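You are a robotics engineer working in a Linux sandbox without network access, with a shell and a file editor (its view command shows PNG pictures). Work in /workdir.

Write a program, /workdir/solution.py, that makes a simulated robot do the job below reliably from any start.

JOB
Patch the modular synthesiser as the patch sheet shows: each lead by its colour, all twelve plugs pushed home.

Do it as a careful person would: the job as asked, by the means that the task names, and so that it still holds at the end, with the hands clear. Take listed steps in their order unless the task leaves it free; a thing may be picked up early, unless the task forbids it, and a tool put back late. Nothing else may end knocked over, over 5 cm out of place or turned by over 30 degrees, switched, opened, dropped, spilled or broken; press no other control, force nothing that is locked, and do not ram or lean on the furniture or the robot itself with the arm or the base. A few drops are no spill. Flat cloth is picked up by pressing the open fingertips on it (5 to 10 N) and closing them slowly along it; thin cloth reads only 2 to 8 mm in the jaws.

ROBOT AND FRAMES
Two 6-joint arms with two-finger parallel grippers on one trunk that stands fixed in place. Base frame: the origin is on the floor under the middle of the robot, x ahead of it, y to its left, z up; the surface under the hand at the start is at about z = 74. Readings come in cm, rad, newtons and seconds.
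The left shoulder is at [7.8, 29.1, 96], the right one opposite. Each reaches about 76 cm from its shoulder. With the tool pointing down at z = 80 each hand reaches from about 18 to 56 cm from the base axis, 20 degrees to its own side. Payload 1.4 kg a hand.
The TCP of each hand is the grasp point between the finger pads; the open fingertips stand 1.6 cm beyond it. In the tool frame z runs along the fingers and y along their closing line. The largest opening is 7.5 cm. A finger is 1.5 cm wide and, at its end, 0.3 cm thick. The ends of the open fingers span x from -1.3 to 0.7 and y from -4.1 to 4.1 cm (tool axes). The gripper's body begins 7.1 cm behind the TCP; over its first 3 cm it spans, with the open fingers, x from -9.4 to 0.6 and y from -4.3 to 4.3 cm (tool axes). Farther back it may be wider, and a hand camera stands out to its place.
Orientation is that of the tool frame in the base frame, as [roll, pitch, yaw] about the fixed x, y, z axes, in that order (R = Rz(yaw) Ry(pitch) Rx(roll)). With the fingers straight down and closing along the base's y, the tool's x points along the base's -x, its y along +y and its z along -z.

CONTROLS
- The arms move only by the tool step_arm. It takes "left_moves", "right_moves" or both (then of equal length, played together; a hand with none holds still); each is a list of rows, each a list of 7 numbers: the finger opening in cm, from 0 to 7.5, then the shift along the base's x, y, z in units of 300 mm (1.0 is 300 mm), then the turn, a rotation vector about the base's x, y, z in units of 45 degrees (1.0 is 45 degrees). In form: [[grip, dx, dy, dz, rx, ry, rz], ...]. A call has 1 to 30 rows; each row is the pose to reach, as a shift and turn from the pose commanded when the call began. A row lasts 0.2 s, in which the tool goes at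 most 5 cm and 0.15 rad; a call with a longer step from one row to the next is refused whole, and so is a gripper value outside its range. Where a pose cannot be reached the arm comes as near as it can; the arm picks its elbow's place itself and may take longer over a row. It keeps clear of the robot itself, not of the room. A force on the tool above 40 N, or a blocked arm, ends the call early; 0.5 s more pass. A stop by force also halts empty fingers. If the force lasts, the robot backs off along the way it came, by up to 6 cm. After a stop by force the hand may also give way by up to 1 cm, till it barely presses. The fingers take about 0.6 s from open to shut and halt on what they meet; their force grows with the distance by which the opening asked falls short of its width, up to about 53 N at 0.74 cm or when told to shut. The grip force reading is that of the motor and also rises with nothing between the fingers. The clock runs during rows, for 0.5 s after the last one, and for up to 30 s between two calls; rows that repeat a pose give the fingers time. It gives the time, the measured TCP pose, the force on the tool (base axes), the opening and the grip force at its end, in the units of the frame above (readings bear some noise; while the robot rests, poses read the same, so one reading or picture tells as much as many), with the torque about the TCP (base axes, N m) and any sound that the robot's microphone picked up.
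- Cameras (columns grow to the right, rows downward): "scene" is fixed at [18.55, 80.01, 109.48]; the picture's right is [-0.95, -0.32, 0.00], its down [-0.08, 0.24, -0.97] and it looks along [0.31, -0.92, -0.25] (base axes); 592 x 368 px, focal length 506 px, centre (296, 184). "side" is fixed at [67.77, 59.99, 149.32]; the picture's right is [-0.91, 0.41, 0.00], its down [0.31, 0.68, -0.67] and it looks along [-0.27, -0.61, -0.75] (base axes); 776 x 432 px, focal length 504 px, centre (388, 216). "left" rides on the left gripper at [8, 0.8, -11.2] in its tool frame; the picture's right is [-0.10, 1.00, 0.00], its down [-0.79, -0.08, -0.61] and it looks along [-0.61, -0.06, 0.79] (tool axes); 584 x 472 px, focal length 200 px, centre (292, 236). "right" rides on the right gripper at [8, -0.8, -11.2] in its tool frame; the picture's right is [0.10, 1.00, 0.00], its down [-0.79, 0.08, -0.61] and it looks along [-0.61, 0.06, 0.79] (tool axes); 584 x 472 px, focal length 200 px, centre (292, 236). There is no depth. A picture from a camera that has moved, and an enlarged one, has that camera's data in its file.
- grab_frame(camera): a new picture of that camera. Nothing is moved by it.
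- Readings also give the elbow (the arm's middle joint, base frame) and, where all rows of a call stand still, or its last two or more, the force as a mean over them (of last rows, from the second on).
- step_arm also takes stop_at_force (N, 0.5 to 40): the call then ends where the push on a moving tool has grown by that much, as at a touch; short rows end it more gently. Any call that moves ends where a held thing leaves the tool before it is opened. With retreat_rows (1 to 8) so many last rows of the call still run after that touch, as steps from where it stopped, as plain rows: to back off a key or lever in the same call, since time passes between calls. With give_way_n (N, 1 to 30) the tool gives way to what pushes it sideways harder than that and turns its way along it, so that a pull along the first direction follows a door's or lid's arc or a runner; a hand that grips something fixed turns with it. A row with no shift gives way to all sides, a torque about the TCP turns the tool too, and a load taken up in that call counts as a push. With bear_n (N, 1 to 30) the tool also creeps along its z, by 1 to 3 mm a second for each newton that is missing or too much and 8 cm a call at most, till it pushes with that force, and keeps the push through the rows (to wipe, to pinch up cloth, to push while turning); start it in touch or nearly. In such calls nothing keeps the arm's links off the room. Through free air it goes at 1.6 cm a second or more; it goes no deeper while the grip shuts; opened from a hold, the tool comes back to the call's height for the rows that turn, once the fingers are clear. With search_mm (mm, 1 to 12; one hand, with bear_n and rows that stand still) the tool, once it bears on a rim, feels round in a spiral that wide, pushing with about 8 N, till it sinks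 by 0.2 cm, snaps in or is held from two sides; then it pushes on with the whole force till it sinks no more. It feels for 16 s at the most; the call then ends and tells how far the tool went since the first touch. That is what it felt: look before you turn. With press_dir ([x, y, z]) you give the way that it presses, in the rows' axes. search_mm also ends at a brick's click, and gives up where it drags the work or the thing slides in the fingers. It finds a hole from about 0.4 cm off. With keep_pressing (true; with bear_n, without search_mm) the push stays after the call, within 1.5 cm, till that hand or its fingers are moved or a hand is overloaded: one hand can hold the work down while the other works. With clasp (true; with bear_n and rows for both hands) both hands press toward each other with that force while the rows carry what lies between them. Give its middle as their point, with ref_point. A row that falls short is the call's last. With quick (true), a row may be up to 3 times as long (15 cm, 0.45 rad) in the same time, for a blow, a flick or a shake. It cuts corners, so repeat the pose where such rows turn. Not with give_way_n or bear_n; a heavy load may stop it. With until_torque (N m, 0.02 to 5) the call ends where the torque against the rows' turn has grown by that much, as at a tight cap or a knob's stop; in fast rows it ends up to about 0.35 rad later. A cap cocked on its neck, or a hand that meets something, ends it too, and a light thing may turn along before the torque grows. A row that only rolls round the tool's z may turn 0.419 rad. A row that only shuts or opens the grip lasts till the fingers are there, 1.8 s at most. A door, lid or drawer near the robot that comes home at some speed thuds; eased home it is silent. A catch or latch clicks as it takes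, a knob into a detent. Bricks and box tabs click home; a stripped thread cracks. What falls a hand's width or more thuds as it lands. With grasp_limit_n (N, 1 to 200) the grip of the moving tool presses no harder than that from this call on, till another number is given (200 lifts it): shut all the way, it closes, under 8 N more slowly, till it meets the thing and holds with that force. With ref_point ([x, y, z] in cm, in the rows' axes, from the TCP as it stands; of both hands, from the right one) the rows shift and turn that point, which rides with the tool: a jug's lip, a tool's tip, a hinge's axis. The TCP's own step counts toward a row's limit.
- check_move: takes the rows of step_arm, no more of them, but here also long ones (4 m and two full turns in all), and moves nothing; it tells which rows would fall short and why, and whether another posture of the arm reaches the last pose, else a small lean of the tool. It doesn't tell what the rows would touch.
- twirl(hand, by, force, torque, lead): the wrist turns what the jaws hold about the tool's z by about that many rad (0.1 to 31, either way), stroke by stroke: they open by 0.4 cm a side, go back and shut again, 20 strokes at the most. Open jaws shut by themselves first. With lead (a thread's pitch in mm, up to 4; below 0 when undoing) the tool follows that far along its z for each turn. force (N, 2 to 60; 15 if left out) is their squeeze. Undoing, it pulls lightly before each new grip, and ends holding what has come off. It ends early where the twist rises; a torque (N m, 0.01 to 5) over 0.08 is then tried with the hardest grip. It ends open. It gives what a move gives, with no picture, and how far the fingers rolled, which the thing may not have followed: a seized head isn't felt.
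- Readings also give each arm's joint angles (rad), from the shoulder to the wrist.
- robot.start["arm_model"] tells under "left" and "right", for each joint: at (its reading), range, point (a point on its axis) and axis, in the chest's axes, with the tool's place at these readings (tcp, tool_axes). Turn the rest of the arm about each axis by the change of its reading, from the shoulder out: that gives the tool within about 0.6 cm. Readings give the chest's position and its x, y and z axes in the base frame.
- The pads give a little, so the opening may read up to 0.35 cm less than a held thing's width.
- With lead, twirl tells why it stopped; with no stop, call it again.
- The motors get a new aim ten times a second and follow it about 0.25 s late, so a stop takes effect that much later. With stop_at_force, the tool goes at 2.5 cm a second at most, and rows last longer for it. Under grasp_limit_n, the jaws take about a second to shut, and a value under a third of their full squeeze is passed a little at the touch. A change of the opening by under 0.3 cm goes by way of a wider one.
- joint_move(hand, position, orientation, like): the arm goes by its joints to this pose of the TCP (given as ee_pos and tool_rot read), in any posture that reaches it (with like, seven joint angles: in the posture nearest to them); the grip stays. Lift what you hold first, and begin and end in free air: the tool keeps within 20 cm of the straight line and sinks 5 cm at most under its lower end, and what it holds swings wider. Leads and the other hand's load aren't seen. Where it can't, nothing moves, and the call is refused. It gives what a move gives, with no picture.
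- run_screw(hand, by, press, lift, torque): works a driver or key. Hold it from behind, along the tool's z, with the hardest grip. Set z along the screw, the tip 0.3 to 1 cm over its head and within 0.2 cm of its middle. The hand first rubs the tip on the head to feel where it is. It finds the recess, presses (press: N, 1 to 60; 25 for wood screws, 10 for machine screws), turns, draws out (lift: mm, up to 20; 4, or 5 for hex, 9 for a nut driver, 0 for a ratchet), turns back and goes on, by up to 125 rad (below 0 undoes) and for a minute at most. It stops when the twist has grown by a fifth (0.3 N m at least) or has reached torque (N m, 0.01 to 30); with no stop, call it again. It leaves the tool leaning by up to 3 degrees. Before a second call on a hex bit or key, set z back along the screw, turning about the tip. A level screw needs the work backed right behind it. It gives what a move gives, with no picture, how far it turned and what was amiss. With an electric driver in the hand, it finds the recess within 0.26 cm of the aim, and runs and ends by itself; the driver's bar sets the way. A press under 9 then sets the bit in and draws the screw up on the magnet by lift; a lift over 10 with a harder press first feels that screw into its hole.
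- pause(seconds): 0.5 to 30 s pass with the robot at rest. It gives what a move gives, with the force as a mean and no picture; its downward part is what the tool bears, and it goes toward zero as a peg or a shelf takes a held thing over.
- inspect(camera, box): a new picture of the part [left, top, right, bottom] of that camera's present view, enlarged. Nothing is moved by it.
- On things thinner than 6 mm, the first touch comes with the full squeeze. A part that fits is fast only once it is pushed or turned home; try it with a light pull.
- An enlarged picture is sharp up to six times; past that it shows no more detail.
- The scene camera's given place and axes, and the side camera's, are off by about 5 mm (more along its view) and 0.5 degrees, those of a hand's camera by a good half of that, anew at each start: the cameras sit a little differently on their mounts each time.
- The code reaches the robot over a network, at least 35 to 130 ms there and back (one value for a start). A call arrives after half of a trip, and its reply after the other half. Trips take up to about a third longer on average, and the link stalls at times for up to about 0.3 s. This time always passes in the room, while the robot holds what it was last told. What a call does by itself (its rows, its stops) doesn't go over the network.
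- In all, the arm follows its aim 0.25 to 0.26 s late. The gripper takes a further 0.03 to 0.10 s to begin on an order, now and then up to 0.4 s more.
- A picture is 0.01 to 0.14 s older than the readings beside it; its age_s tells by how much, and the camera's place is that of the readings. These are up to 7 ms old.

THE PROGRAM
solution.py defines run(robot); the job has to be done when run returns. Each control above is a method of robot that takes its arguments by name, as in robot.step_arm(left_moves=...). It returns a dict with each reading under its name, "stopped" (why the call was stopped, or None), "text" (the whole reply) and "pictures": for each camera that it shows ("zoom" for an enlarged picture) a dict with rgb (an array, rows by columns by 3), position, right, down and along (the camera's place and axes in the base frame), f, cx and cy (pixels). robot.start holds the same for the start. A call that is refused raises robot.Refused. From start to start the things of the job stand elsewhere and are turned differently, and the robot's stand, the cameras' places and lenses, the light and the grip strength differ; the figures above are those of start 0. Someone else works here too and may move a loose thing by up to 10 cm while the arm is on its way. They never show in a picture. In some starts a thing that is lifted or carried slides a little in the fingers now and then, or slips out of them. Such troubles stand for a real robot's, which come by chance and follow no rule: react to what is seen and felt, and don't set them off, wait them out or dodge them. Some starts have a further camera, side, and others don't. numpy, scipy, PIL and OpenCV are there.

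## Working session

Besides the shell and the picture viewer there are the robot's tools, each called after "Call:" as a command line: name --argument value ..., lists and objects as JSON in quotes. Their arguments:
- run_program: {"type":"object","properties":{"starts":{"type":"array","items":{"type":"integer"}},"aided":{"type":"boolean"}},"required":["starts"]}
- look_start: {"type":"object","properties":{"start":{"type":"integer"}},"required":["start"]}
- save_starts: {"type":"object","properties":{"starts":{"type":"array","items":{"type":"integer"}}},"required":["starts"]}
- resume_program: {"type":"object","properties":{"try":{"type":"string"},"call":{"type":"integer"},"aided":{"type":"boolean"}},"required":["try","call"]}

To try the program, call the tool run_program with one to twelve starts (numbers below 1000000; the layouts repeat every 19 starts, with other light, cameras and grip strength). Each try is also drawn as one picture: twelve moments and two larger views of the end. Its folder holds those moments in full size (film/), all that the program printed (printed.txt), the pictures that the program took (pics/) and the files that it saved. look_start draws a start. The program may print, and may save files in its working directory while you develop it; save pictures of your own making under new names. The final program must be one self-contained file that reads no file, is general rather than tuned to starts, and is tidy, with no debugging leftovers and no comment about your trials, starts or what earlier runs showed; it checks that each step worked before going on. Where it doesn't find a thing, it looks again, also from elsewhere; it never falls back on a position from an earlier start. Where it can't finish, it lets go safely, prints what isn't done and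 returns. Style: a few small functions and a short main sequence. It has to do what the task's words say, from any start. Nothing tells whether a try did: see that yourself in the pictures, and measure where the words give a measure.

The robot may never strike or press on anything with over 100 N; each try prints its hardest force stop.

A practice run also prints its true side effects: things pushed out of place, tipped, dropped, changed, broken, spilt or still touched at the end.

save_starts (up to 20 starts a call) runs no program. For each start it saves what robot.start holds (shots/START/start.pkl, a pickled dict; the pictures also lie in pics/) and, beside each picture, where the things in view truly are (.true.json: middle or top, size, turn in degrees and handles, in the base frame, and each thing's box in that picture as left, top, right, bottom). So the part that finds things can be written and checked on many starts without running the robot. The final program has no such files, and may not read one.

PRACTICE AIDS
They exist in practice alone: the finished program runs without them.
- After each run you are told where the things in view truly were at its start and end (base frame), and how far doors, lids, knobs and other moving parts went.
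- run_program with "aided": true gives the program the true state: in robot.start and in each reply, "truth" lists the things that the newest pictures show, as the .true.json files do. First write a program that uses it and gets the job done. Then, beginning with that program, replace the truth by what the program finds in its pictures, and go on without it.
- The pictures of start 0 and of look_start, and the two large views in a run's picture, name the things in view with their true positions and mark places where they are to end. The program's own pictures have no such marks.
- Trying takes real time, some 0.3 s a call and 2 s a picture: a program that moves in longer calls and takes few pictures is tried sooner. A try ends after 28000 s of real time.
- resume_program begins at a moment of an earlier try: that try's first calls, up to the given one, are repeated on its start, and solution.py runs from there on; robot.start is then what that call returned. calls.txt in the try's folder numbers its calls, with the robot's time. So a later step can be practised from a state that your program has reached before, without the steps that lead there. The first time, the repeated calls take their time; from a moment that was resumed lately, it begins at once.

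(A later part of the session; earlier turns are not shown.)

```bash
cd /workdir; cat src/a_geom.py src/e_find.py src/f_work.py
```

```text
"""Patch the modular synthesiser as its patch sheet shows.

Lengths are in cm. Work is planned in the synth frame: the origin lies on the panel in the middle of the rear row
of jacks, x points to the rear, y to the left and z up.
"""
from contextlib import suppress
from dataclasses import dataclass, replace
from itertools import chain

import cv2
import numpy as np
from scipy.spatial import cKDTree
from scipy.spatial.transform import Rotation

X, Y, Z = np.eye(3)
HANDS = ("left", "right")

# The patch: each lead's hue (degrees), length, and two jacks, in an order in which no plug bars the way to a later one.
LEADS = {"orange": (24, 22, "FILTER OUT", "AMP IN"), "red": (1.5, 22, "SEQ PITCH", "OSC PITCH"),
         "yellow": (49, 28, "ENV GATE", "SEQ GATE"), "blue": (223.5, 32, "OSC PULSE", "FILTER IN"),
         "green": (136, 24, "LFO SINE", "FILTER CUTOFF"), "purple": (264, 34, "ENV OUT", "AMP LEVEL")}

# The synthesiser.
MODULES = {"SEQ": ("CLOCK", "PITCH", "GATE"), "OSC": ("PITCH", "PULSE", "SINE"), "ENV": ("GATE", "PEAK", "OUT"),
           "LFO": ("RESET", "RAMP", "SINE"), "FILTER": ("IN", "OUT", "CUTOFF"), "AMP": ("IN", "OUT", "LEVEL")}
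JACKS = {f"{module} {name}": np.array([x, 17.5 - 7 * m + y, 0.0])
         for m, (module, names) in enumerate(MODULES.items())
         for name, (x, y) in zip(names, ((0, 1.75), (0, -1.75), (-3.4, 0)))}
DARK_MODULES = (0, 3)
PANEL_FRONT, PANEL_REAR = -5.52, 7.93
CASE = (-5.8, -22.3, -9), (8.1, 22.3, 0)
TABLE = -5.0
TABLE_HEIGHT = 74.0

# A plug's pose has z along the pin and its origin FACE behind the front face. The profile is the radius by z.
FACE, PIN_LENGTH, PLUG_RADIUS = 1.0, 1.4, 0.6
TIP = (FACE + PIN_LENGTH) * Z
PLUG_PROFILE = ((-2.45, -2.4, -1.62, -1.6, -1.2, FACE), (0.2, 0.265, 0.38, 0.45, 0.6, 0.6))
LOOSE = 0.25  # a plug that stands higher than this above the panel is not home
ROUNDS = 3

# The arms.
SHOULDERS = {"left": np.array([6.0, 30.0, 96.0]), "right": np.array([6.0, -30.0, 96.0])}
TRUNK = ((-20, -1, 76), (17.5, 45.5, 86)), ((-2, 23, 76), (14, 37, 125))  # two boxes; its right half mirrors them
SHOULDER_OFFSET, UPPER_ARM, FOREARM, FOREARM_BEND, WRIST_LINK = 2.0, 26.4, 25.225, 0.2402, 7.4
WRIST_TO_TCP = np.array([4.4, 0.0, 16.63])
FINGERTIP = np.array([0.125, 0.0, 1.6])
JOINT_LOW = np.array([-2.5, -1.5, 0.47, -1.51, -1.35, -2.03])
JOINT_HIGH = np.array([2.5, 2.0, 3.02, 1.51, 1.35, 2.03])
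EASY_LOW, EASY_HIGH = JOINT_LOW + [0, 0, 0.08, 0.11, 0, 0], JOINT_HIGH - [0, 0, 0, 0.11, 0, 0]  # for passing through
SLACK = np.array([0.005, 0.0135, 0.009, 0.006, 0.008, 0.0065])  # rad by which friction keeps each joint behind its aim
STIFFNESS = np.array([8000, 8000, 8000, 1000, 1000, 1000])  # N cm / rad


# ---------------------------------------------------------------- geometry

def norm(v):
    return np.linalg.norm(v, axis=-1)


def unit(v):
    return v / (norm(v)[..., None] + 1e-12)


def dot(a, b):
    return (a * b).sum(-1)


def heading(angle):
    return np.stack([np.cos(angle), np.sin(angle), 0 * angle], -1)


def turn(rotvec):
    return Rotation.from_rotvec(rotvec).as_matrix()


def rotvec(R):
    return Rotation.from_matrix(R).as_rotvec()


@dataclass
class Pose:
    """A position and three axes (the columns of R), or a stack of such."""
    p: np.ndarray
    R: np.ndarray

    def __matmul__(self, other):
        return Pose(self.p + (self.R @ other.p[..., None])[..., 0], self.R @ other.R)

    def __getitem__(self, index):
        return Pose(self.p[index], self.R[index])

    def inverse(self):
        back = np.swapaxes(self.R, -1, -2)
        return Pose(-(back @ self.p[..., None])[..., 0], back)

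    def outer(self, points):
        return points @ np.swapaxes(self.R, -1, -2) + self.p[..., None, :]

    def inner(self, points):
        return (points - self.p[..., None, :]) @ self.R

    def shifted(self, by):
        p = self.p + by
        return Pose(p, np.broadcast_to(self.R, p.shape + (3,)))

    def twisted(self, twist):
        """Turned about its own position by twist[:3], then shifted by twist[3:]."""
        return Pose(self.p + twist[..., 3:], turn(twist[..., :3]) @ self.R)

    def twist_to(self, other):
        return np.concatenate([rotvec(other.R @ np.swapaxes(self.R, -1, -2)), other.p - self.p], -1)


def pointing(p, z):
    """Poses at p with their z along the given directions."""
    p, z = np.broadcast_arrays(p, unit(z))
    x = unit(np.cross(np.where(abs(z[..., 2:]) < 0.95, Z, X), z))
    return Pose(p, np.stack([x, np.cross(z, x), z], -1))


def aligned(plug, other):
    """The pose `other`, spun about its z to be as like `plug` as can be."""
    a, b = plug.R[:, 2], other.R[:, 2]
    return Pose(other.p, turn(unit(np.cross(a, b)) * np.arctan2(norm(np.cross(a, b)), a @ b)) @ plug.R)


def home_pose(jack):
    return pointing(JACKS[jack] + FACE * Z, -Z)


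def joint_angles(hand, tool):
    """The joint angles for tool poses in the base frame. Where one is out of reach, the arm comes out straight."""
    x, y, z = np.moveaxis(tool.R, -1, 0)
    wrist = tool.p - tool.R @ WRIST_TO_TCP - SHOULDERS[hand]
    swing = np.arctan2(wrist[..., 1], wrist[..., 0])
    out, side = heading(swing), heading(swing + np.pi / 2)
    pitch = np.arctan2(dot(z, out), z[..., 2]) % (2 * np.pi)
    hinge = np.sin(pitch)[..., None] * Z - np.cos(pitch)[..., None] * out
    r = norm(wrist[..., :2]) - SHOULDER_OFFSET - WRIST_LINK * np.sin(pitch)
    h = wrist[..., 2] - WRIST_LINK * np.cos(pitch)
    bend = np.arccos(np.clip((r * r + h * h - UPPER_ARM ** 2 - FOREARM ** 2) / (2 * UPPER_ARM * FOREARM), -1, 1))
    lift = np.arctan2(r, h) - np.arctan2(FOREARM * np.sin(bend), UPPER_ARM + FOREARM * np.cos(bend))
    return np.stack([swing, lift, bend + FOREARM_BEND, pitch - lift - bend - FOREARM_BEND,
                     np.arcsin(np.clip(dot(z, side), -1, 1)), np.arctan2(dot(y, hinge), -dot(x, hinge))], -1)


def joint_margin(q):
    return np.minimum(q - JOINT_LOW, JOINT_HIGH - q).min(-1)


def limited(q, low=JOINT_LOW, high=JOINT_HIGH):
    """Joint angles cut to their ranges. An arm that is too straight bends without turning away."""
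    return np.clip(q + np.maximum(low[2] - q[..., 2:3], 0) * [0, -0.49, 1, -0.51, 0, 0], low, high)


def arm_chain(hand, q):
    """For joint angles: a point on each joint's axis, each axis, and the tool's pose, in the base frame."""
    swing, lift, elbow, nod, yaw, roll = np.moveaxis(q[..., None], -2, 0)
    out, side = heading(swing[..., 0]), heading(swing[..., 0] + np.pi / 2)

    def link(pitch):
        return np.sin(pitch) * out + np.cos(pitch) * Z

    pitch = lift + elbow + nod
    steps = [SHOULDERS[hand] + 0 * out, SHOULDER_OFFSET * out, UPPER_ARM * link(lift),
             FOREARM * link(lift + elbow - FOREARM_BEND), WRIST_LINK * link(pitch), 0 * out]
    points = np.cumsum(np.stack(steps, -2), -2)
    hinge = link(pitch - np.pi / 2)
    z = np.cos(yaw) * link(pitch) + np.sin(yaw) * side
    x = np.sin(roll) * np.cross(hinge, z) - np.cos(roll) * hinge
    R = np.stack([x, np.cross(z, x), z], -1)
    axes = np.stack([Z + 0 * out, side, side, side, hinge, z], -2)
    return points, axes, Pose(points[..., -1, :] + R @ WRIST_TO_TCP, R)


def box_distance(points, low, high):
    beyond = np.maximum(np.float32(low) - points, points - np.float32(high))
    return norm(np.maximum(beyond, 0)) + np.minimum(beyond.max(-1), 0)


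def finely(path):
    """A path with nine more points between each two."""
    return np.vstack([np.linspace(a, b, 10, endpoint=False) for a, b in zip(path, path[1:])] + [path[-1]])


def grid(*axes):
    """Every combination of the values, one a row."""
    return np.stack(np.meshgrid(*axes, indexing="ij"), -1).reshape(-1, len(axes)).astype(float)


# ---------------------------------------------------------------- finding things

PARKED = np.array([0.6, -0.4, 1.2, 1.0, 0, 0])


def synth_sightings(rig):
    """Each fit of the panel to a fixed camera's picture: how many points fit, the synth's pose, the camera, its view."""
    for camera in (name for name in ("scene", "side") if name in rig.robot.start["pictures"]):
        view = Picture.of(rig.call("grab_frame", camera=camera)["pictures"][camera])
        for rough in chain([rig.synth] if rig.synth else [], likely_synth_poses(view)):
            seen = replace(view, pose=rough.inverse() @ view.pose)
            picture = rig.photograph(camera, seen, 0 * Z, 15)
            found = locate_camera(picture, placement_doubt(picture))
            if found:
                seen.pose = seen.pose.twisted(found[0])
                seen.white = grey_tint(seen)
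                synth = view.pose @ seen.pose.inverse()
                yield found[2], flat_pose(*synth.p[:2], np.arctan2(synth.R[1, 0], synth.R[0, 0])), camera, seen


def find_synth(rig):
    """Find the synth with a fixed camera, or check that it still stands where it was found."""
    if rig.busy:
        park(rig.busy)
    best, found = 0, rig.synth
    for count, synth, *fixed in synth_sightings(rig):
        if count > 1.3 * best:
            best, found, rig.fixed = count, synth, fixed
        if count > 300:
            break
    if best and (not rig.synth or apart(found, rig.synth) > 1):
        rig.synth = found
        for arm in rig.arms:
            arm.forget()
        note('SYNTH', best, found.p, np.degrees(rotvec(found.R)[2]))  # DEV
    return best > 0


def go(arm, goal, **limits):
    """Bring an arm's tool to a pose in free air, after parking the other arm."""
    rig = arm.rig
    if rig.busy not in (None, arm):
        park(rig.busy)
    rig.busy = arm
    arm.follow(plan_way(arm, goal, **limits), hold=2)


def park(arm):
    q = PARKED * [1 if arm.hand == "left" else -1, 1, 1, 1, 1, 1]
    arm.follow(plan_way(arm, arm.pose(q)) if arm is arm.rig.busy else [q])
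    arm.rig.busy = None


def survey(rig, targets, eye, arms):
    """Look at the targets from about `eye` with one of the arms; gives that arm and its picture."""
    for attempt in range(4):
        if attempt == 2:
            find_synth(rig)
            for arm in arms:
                arm.forget()
        for arm in arms:
            arm.opening = OPEN
        views = [(arm, *plan_view(arm, targets, eye)) for arm in arms]
        arm, tool, merit = max(views, key=lambda view: view[2] + 2 * (view[0] is rig.busy))
        note('survey', arm.hand, eye, ['%.1f' % v[2] for v in views], arm.camera(tool).p if tool else None)  # DEV
        if tool:
            go(arm, tool)
            picture, located = arm.look()
            if located:
                return arm, picture
        eye = eye * [0.8, 0.7, 1]
    raise Trouble("the hand's camera doesn't show the panel")


def fit_from_side(rig, colour, plug, covariance):
    """A plug's pose as the fixed camera sees it, or None if that doesn't show its front end."""
    camera, view = rig.fixed
    if not view.shows(view.pixels(plug.p[None]), 10)[0]:
        return None
    fit = fit_plug(rig.photograph(camera, view, plug.p, 3), colour, plug, covariance)
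    return fit.plug if fit.shows(6) else None


def without_plugged(rig, picture, colour):
    """The picture with a lead's plugged plugs painted grey, so that they aren't taken for loose ones."""
    rgb, ring = picture.rgb.copy(), heading(np.arange(12) * np.pi / 6)
    hull = np.vstack([radius * ring + height * Z for radius, height in ((0.8, 0), (0.8, 2.3), (0.45, 3.5))])
    for jack in rig.jacks_of(colour):
        pixels = picture.pixels(JACKS[jack] + hull)
        if pixels.min() > -1e4:
            cv2.fillConvexPoly(rgb, cv2.convexHull(np.int32(pixels)), (128, 128, 128))
    return replace(picture, rgb=rgb)


def locate_plug(arm, colour, rough, seen_before=False):
    """The pose of a loose plug that the hand's camera shows near a rough pose, or None."""
    picture, doubt = without_plugged(arm.rig, arm.zoom(rough.p, 4), colour), np.sqrt(0.02 + arm.camera_doubt()[5, 5])

    def convinces(fit):
        agrees = seen_before and norm(fit.plug.p - rough.p) < 1 and norm(fit.plug.R[:, 2] - rough.R[:, 2]) < 0.25
        return (fit.shows(13 if agrees else 17) or fit.fitting.sum() >= 20) and stands_out(picture, colour, fit.plug)

    for guesses in (guess_plugs(picture, colour)[:2], [rough]):
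        fits = [fit_loose_plug(picture, colour, guess, doubt, rough if seen_before else None) for guess in guesses]
        plugs = [fit.plug for fit in fits if convinces(fit)]
        if plugs:
            plug = min(plugs, key=lambda plug: norm(plug.p - rough.p))
            return plug.shifted(max(TABLE + PLUG_RADIUS - plug.p[2], 0) * Z)
    return None


def note_leads(rig, picture):
    """Remember where the leads lie on the table before the synth. Their thick parts are plugs, which stand higher."""
    xs, ys = np.arange(-23, -6.3, 0.15), np.arange(-24.5, 24.5, 0.15)
    points = grid(xs, ys, [TABLE + 0.4]).reshape(len(xs), len(ys), 3)
    for colour in LEADS:
        seen = sample(colour_mask(picture, colour, strict=True), picture.pixels(points)) > 0.5
        thick = cv2.morphologyEx(np.uint8(seen), cv2.MORPH_OPEN, cv2.getStructuringElement(cv2.MORPH_ELLIPSE, (6, 6)))
        rig.lying[colour] = (points + 0.8 * thick[..., None] * Z)[seen]
    note('lying', {c: len(p) for c, p in rig.lying.items()}); dump(dict(kind='lying', lying=dict(rig.lying), clock=rig.state['clock']))  # DEV


def lies_behind(rig, colour, plugs):
    return not rig.jacks_of(colour) and any(plug.p[0] > 2 for plug in plugs)


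def find_loose_plugs(rig, colour):
    """Look before the synth and behind it, from ever other places, for the loose plugs of a lead."""
    plugged = rig.jacks_of(colour)
    for attempt in range(6):
        behind = attempt % 2 and (attempt > 1 or not plugged)
        targets = grid([10.5, 14, 18] if behind else np.arange(-23, 2, 3), np.arange(-24, 25, 4), [TABLE + 1])
        targets[box_distance(targets, *CASE) < 0, 2] = 1
        for jack in plugged:
            targets = targets[norm(targets - JACKS[jack]) < LEADS[colour][1] + 4]
        aside = rig.random.normal(0, [2, 5, 1]) * min(rig.failures + attempt // 2, 2)
        arm, picture = survey(rig, targets, aside + [2 if behind else -16, targets[:, 1].mean(), 26], rig.arms)
        if not behind:
            note_leads(rig, picture)
        plugs = []
        for guess in guess_plugs(without_plugged(rig, picture, colour), colour)[:4]:
            plug = len(plugs) + len(plugged) < 2 and locate_plug(arm, colour, guess)
            if plug and all(norm(plug.p - other.p) > 2 for other in plugs):
                plugs.append(plug)
                report(rig, colour, 'found', plug)  # DEV
        if plugs and (attempt or not lies_behind(rig, colour, plugs)):
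            return plugs
    raise Trouble(f"no loose {colour} plug is in view")


def height_in_jack(picture, jack, colour):
    """How far a picture shows the plug in a jack to stand above home, or None."""
    fit = fit_plug(picture, colour, home_pose(jack).shifted(0.2 * Z), np.diag([0.03, 0.03, 0.03, 0.08, 0.08, 0.35]) ** 2)
    return fit.plug.p[2] - FACE if fit.shows(12) else None
< truncated lines 346-415 >
...[:, 2] - ground_under(tips)).min() < 0.15:
        way = arm.joints_for(tool.shifted(np.outer([1.2, 0.9, 0.6, 0.3, 0, 0, 0, 0], grip.back)))
        push = np.outer([0, 0, 0, 0, 0.3, 0.65, 1, 1], arm.pushing_aim(tool, 3) - arm.joints_for(tool))
        arm.play(arm.leading(limited(way)) + push)
        note('settle', 'P', (tool.outer(FINGERTIP[None]) - arm.pose().outer(FINGERTIP[None]))[0], np.degrees(arm.pose().twist_to(tool)[:3]))  # DEV
    else:
        arm.settle(tool, 0.2, 2)
    width = arm.set_opening(0)
    arm.rig.tried.append(tool)
    note('width', width, (tool.outer(FINGERTIP[None]) - arm.pose().outer(FINGERTIP[None]))[0])  # DEV
    watch(arm.rig, plug.p, 7, 'took')  # DEV
    arm.grip = grip
    if not grip.width - 0.27 < width < BODY[1] + 0.27:
        release(arm, 4 * grip.back)
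        raise Trouble("the jaws didn't close on the plug alone")


def draw_back(arm, away):
    """Draw the hand back. A camera that is down among the loose leads is lifted first, as it would rake them along."""
    for _ in range(5):
        lift = TABLE + 4.5 - arm.camera().p[2]
        if lift < 1:
            break
        arm.move(within_reach(arm, arm.pose(), lift * Z))
    arm.move(within_reach(arm, arm.pose(), away))


def release(arm, away):
    arm.set_opening(OPEN)
    arm.grip = None
    draw_back(arm, away)


def pick_up(rig, colour, plugs, jacks):
    """Lift one of a lead's loose plugs; gives the grip and the jack, as choose_grip does."""
    for leeway in (1, 1.7, 2.4):
        grip, jack = choose_grip(rig, colour, plugs, jacks)
        approach(grip)
        plug = locate_plug(grip.arm, colour, grip.plug, seen_before=True)
        if not plug:
            break
        report(rig, colour, 'close', plug)  # DEV
        if norm(plug.p - grip.plug.p) < 1 + 0.8 * leeway and norm(plug.R[:, 2] - grip.plug.R[:, 2]) < 0.17 * leeway:
            take(grip, plug)
            draw_back(grip.arm, 4 * grip.back)
            return grip, jack
        plugs = [plug]
    raise Trouble(f"the {colour} plug isn't where it was seen")


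def trail(arm, length, goal, pin):
    """Lift a whole lead clear of the synth, set its end down, and draw it out along `pin` toward the tool pose `goal`."""
    here, top = arm.pose(), length + 15
    rise = np.array([min(here.p[0], 12), here.p[1], top]) - here.p
    way = [here.shifted(share * rise) for share in (0.25, 0.5, 1)]
    way += [goal.shifted(height * Z - share * (length + 3) * pin)
            for share, height in ((1, top - goal.p[2]), (1, length + 2), (0.45, 0.8 * length), (0.1, 0.35 * length))]
    way = [tipped_to_reach(arm, tool) for tool in way[:3]] + [dangling(arm, tool) for tool in way[3:]]
    arm.follow(way[:4], speed=3, hold=10)
    watch(arm.rig, arm.pose().p - 15 * Z, 25, 'hang')  # DEV
    arm.follow(way[4:], speed=2.5)
    watch(arm.rig, goal.p - 10 * pin, 25, 'trail')  # DEV


def tether(rig, colour):
    """For a lead with one plug in: the place and the length within which its other plug must stay."""
    return next(((JACKS[jack] + 3 * Z, LEADS[colour][1] - 2) for jack in rig.jacks_of(colour)), None)


def lay_down(grip, colour):
    """Lay the held plug where it can be taken again for inserting, or else back where it was taken."""
    arm, limit, (place, merit) = grip.arm, tether(grip.arm.rig, colour), best_place(grip, colour)
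    tool = place @ grip.held.inverse() if merit > -15 else grip.tool
    if not limit and merit > -15:
        trail(arm, LEADS[colour][1], tool, unit(place.R[:, 2] * [1, 1, 0]))
    go(arm, within_reach(arm, tool, 2.5 * Z), tether=limit)
    arm.settle(tool.shifted(0.1 * Z), 0.2, 2)
    release(arm, 5 * Z)
    watch(arm.rig, place.p, 20, 'laid')  # DEV


def see_hold(grip, colour, home):
    """See how the held plug sits in the jaws: with the hand's camera, then just over its home with the fixed one."""
    arm = grip.arm
    plug = arm.pose() @ grip.held
    fit, covariance = fit_held_plug(arm.zoom(plug.p, 2.8), colour, arm.pose(), plug), held_spread(arm.pose(), plug)
    if fit.shows(6):
        grip.held, covariance = arm.pose().inverse() @ fit.plug, 2 * fit.covariance + spread(0.01, 0.05)
    report(arm.rig, colour, 'in hand' if fit.shows(6) else 'NOT SEEN in hand', fit.plug)  # DEV
    arm.move(aligned(arm.pose() @ grip.held, home).shifted(2.5 * Z) @ grip.held.inverse())
    plug = fit_from_side(arm.rig, colour, arm.pose() @ grip.held, covariance)
    if plug:
        grip.held = arm.pose().inverse() @ plug
    report(arm.rig, colour, 'from side', arm.pose() @ grip.held)  # DEV
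    note('held phi %.0f' % np.degrees(np.arctan2(grip.held.R[0, 2], grip.held.R[2, 2])), grip.held.inner(FINGERTIP[None])[0])  # DEV
    as_taken = norm(grip.held.inner(FINGERTIP[None])[0] - [-0.25, 0, BODY[0]]) < 0.75
    if sum([fit.shows(6), fit.shows(14), bool(plug), as_taken]) < 2 or abs(arm.width() - grip.width) > 0.3:
        raise Trouble(f"the {colour} plug isn't seen to sit well in the jaws")


def hover_over(grip, colour, jack):
    """Carry the held plug over a jack; gives its pose when home."""
    arm, home = grip.arm, best_seat(grip.arm, grip.held, jack)[0]
    for height in (4, 8, 6):
        tool = home @ grip.held.inverse()
        go(arm, tool.shifted(max(4.5, height - arm.camera(tool).p[2]) * Z), tether=tether(arm.rig, colour))
        if arm.look()[1]:
            see_hold(grip, colour, home)
            return leaned(grip, aligned(arm.pose() @ grip.held, home), jack)
    raise Trouble(f"{jack} isn't in view")


def leaned(grip, home, jack):
    """A held plug's pose in a jack, leaned about its tip as far as is needed to keep the hand off the table."""
    angles, tip = np.linspace(-0.28, 0.28, 15), Pose(TIP, np.eye(3))
    leans = Pose(0 * Z, turn(np.outer(angles, grip.held.R[1])))
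    homes = home @ tip @ leans @ tip.inverse()
    gaps = clearances(grip.arm, homes @ grip.held.inverse(), spare=jack)[:, TIPS:].min(1)
    best = np.argmax(np.minimum(gaps, 0.5) - abs(angles))
    note('lean %.0f gap %.2f (%.2f)' % (np.degrees(angles[best]), gaps[best], gaps[7]))  # DEV
    if gaps[best] < -0.1:
        raise Trouble("the plug has turned in the jaws")
    return homes[best]


def pin_offset(grip, home):
    """Where the held plug's tip is, from its place when the plug is at `home`."""
    return ((grip.arm.pose() @ grip.held).outer(TIP[None]) - home.outer(TIP[None]))[0]


def enter(grip, home):
    """Rub the held plug's pin in a zigzag over the jack in which it is to be at `home`; tells whether it went in."""
    arm, tool, bias = grip.arm, home @ grip.held.inverse(), np.zeros(3)
    ahead = unit(tool.R[:, 2] * [1, 1, 0])
    zigzag = (np.outer(np.linspace(-0.45, 0.63, 19), ahead)
              + np.outer(0.8 * np.sin(np.arange(19) * np.pi / 3), np.cross(Z, ahead)))
    way = np.vstack([zigzag[0] + 1.55 * Z, zigzag[0] + 1.35 * Z, zigzag + 1.3 * Z])
    push = np.outer(np.minimum(np.arange(len(way)) / 2, 1), arm.pushing_aim(tool, 3) - arm.joints_for(tool))
    F = np.stack([ahead, np.cross(Z, ahead), Z])  # DEV
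    for k in range(3):
        if k:
            arm.move(tool.shifted(bias + zigzag[0] + 2.5 * Z))
        arm.settle(tool.shifted(bias + zigzag[0] + 1.8 * Z), 0.2, 2)
        arm.play(arm.leading(arm.joints_for(tool.shifted(bias + way))) + push)
        rubbed = pin_offset(grip, home)
        arm.steer([arm.pushing_aim(replace(tool, p=arm.pose().p - 0.2 * Z), 9)], 1.5, 1)
        note('  CYCLE', k, F @ rubbed, F @ pin_offset(grip, home))  # DEV
        if arm.width() < 0.7:
            raise Trouble("the plug has left the jaws")
        if pin_offset(grip, home)[2] < 0.72:
            return True
        bias += 0.6 * (0.45 * ahead - rubbed) * [1, 1, 0]
    return False


def push_home(arm, tool, force):
    """Push the held plug down its jack; tells whether it snapped in."""
    snaps = arm.rig.snaps
    tool = replace(tool, p=np.r_[arm.pose().p[:2], tool.p[2] + 0.25])
    arm.steer([arm.pushing_aim(tool, force)], speed=3, hold=2)
    note('  pushed', arm.pose().p - tool.p + 0.25 * Z, arm.rig.state[arm.hand + '_ft_force'], arm.rig.snaps - snaps)  # DEV
    arm.steer([arm.pushing_aim(replace(tool, p=arm.pose().p), 1)])
    return arm.rig.snaps > snaps


def leave_plug(arm):
    release(arm, -6 * unit(arm.pose().R[:, 2] * [1, 1, 0.7]))


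def insert(grip, colour, jack):
    """Put the held plug into a jack and let go of it. If it isn't heard to snap in, press again, and then look."""
    arm, rig = grip.arm, grip.arm.rig
    snaps = rig.snaps
    for _ in range(2):
        home = hover_over(grip, colour, jack)
        tool = home @ grip.held.inverse()
        if enter(grip, home):
            rig.seated[jack] = colour
            push_home(arm, tool, 20)
            leave_plug(arm)
            watch(rig, JACKS[jack] + [-4, 0, 2], 14, 'left')  # DEV
            report(rig, colour, 'SEATED ' + jack, home)  # DEV
            if rig.snaps == snaps:
                attempt(press_again, rig, jack, 0.5)
            if rig.snaps == snaps:
                check(rig, [jack])
            break
        arm.move(tool.shifted(4 * Z))
    if jack not in rig.seated:
        raise Trouble(f"the {colour} plug didn't enter {jack}")


def take_in_jack(rig, jack, height):
    """Take hold of a plug that stands `height` above home in its jack; gives the grip."""
    plug = home_pose(jack).shifted(height * Z)
    grips = [grip for arm in rig.arms for grip in inserting_grips(arm, [plug], jack, spare=jack) if grip]
    if not grips:
        raise Trouble(f"the plug in {jack} can't be reached")
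    grip = max(grips, key=lambda grip: grip.merit + 1.2 * (grip.arm is rig.busy))
    note('AGAIN', jack, grip.text)  # DEV
    approach(grip)
    take(grip, plug)
    grip.arm.grip = None
    return grip


def press_again(rig, jack, height):
    arm = take_in_jack(rig, jack, height).arm
    push_home(arm, arm.pose().shifted(-height * Z), 28)
    leave_plug(arm)


def pull_out(rig, jack):
    """Pull a plug out of its jack, no harder than it needs; gives the grip."""
    grip = take_in_jack(rig, jack, 0)
    arm, tool = grip.arm, grip.arm.pose()
    for force in range(6, 27, 4):
        arm.steer([arm.pushing_aim(tool.shifted(0.5 * Z), -force)], speed=3, hold=1)
        note('  pulled', force, (arm.pose() @ grip.held).p - JACKS[jack] - Z, arm.width(), rig.state[arm.hand + '_ft_force'])  # DEV
        if pin_offset(grip, grip.plug)[2] > PIN_LENGTH + 0.3 and arm.width() > 0.7:
            del rig.seated[jack]
            arm.grip = grip
            arm.move(within_reach(arm, tool, 6 * Z))
            return grip
    raise Trouble(f"the plug doesn't come out of {jack}")


# ---------------------------------------------------------------- the job

def fetch(rig, colour):
    """Bring a lead to the synth's front if it lies behind; tells whether it was there already."""
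    plugs = find_loose_plugs(rig, colour)
    if lies_behind(rig, colour, plugs):
        lay_down(pick_up(rig, colour, plugs, [])[0], colour)
    return not lies_behind(rig, colour, plugs)


def plug_in(rig, colour):
    """Plug in one more end of a lead, or lay it where that can be done; tells whether both ends are in."""
    free = [jack for jack in LEADS[colour][2:] if jack not in rig.seated]
    if not free:
        return True
    plugs = find_loose_plugs(rig, colour)
    grip, jack = pick_up(rig, colour, plugs, [] if lies_behind(rig, colour, plugs) else free)
    if jack:
        insert(grip, colour, jack)
    else:
        lay_down(grip, colour)
    rig.carries = 0 if jack else rig.carries + 1
    return len(rig.jacks_of(colour)) == 2


def start_afresh(rig, colour):
    """Pull a lead's only plugged end out again and lay the whole lead out, which frees it and undoes its loops."""
    lay_down(pull_out(rig, rig.jacks_of(colour)[0]), colour)


def let_go(rig):
    """After trouble: lay down what is held and open the jaws, and see that the synth is where it was."""
    arm = rig.busy
    if arm and arm.grip and arm.width() > 0.2:
        with suppress(Trouble):
            lay_down(arm.grip, rig.colour)
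    if arm and arm.opening < OPEN:
        with suppress(Trouble):
            release(arm, 3 * Z - 3 * arm.pose().R[:, 2])
    with suppress(Trouble):
        find_synth(rig)


def attempt(step, rig, *arguments):
    """What a step gives, or None if it ran into trouble."""
    try:
        result = step(rig, *arguments)
        rig.failures = 0
        return result
    except Trouble as trouble:
        print(f"Trouble: {trouble}")
        watch(rig, np.array([-6, 0, 0]), 25, 'trouble')  # DEV
        rig.failures += 1
        let_go(rig)
        return None


def persist(step, rig, colour):
    """Repeat a step on a lead till it is done. If its second plug won't go in, the lead is started afresh."""
    rig.colour, rig.failures, rig.carries, rig.tried, stalls = colour, 0, 0, [], 0
    for _ in range(20):
        plugged = rig.jacks_of(colour)
        if FORCE and len(plugged) == 1 and colour in FORCE: FORCE.remove(colour); stalls = 6  # DEV
        note('=====', 'AFRESH' if plugged and stalls == 6 else step.__name__, colour, len(plugged))  # DEV
        if attempt(start_afresh if plugged and stalls == 6 else step, rig, colour) or stalls == 10:
            break
        stalls = stalls + 1 if rig.jacks_of(colour) == plugged else 0


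def gather(rig):
    """Bring all leads to the front while no plugged lead stands in the way."""
    for colour in LEADS:
        if len(rig.lying[colour]) < 150:
            persist(fetch, rig, colour)


def check(rig, jacks):
    """Look at the plugs in these jacks, and press on those that stand high; gives the jacks that were not in order."""
    heights = plug_heights(rig, jacks)
    faulty = [jack for jack, height in heights.items() if height is None or height > LOOSE]
    for jack in faulty:
        if heights[jack] is None:
            del rig.seated[jack]
        else:
            attempt(press_again, rig, jack, heights[jack])
    return faulty


def patch(rig):
    """Plug in all leads and check them; gives the jacks that were not in order."""
    for colour in LEADS:
        persist(plug_in, rig, colour)
    empty = [jack for _, _, *jacks in LEADS.values() for jack in jacks if jack not in rig.seated]
    faulty = attempt(check, rig, list(rig.seated))
    return empty + (list(rig.seated) if faulty is None else faulty)


def withdraw(arm):
    for _ in range(3):
        with suppress(Trouble):
            return park(arm)


def run(robot):
    rig = Rig(robot)
    RIG.append(rig)  # DEV
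    for arm in rig.arms:
        withdraw(arm)
    if not any(find_synth(rig) for _ in range(3)):
        print("Nothing is patched: the synthesiser isn't in view.")
        return
    gather(rig)
    for _ in range(ROUNDS):
        faulty = patch(rig)
        if not faulty:
            break
    if rig.busy:
        withdraw(rig.busy)
    print("Not sure to be home: " + ", ".join(faulty) if faulty else "All twelve plugs are home.")
```

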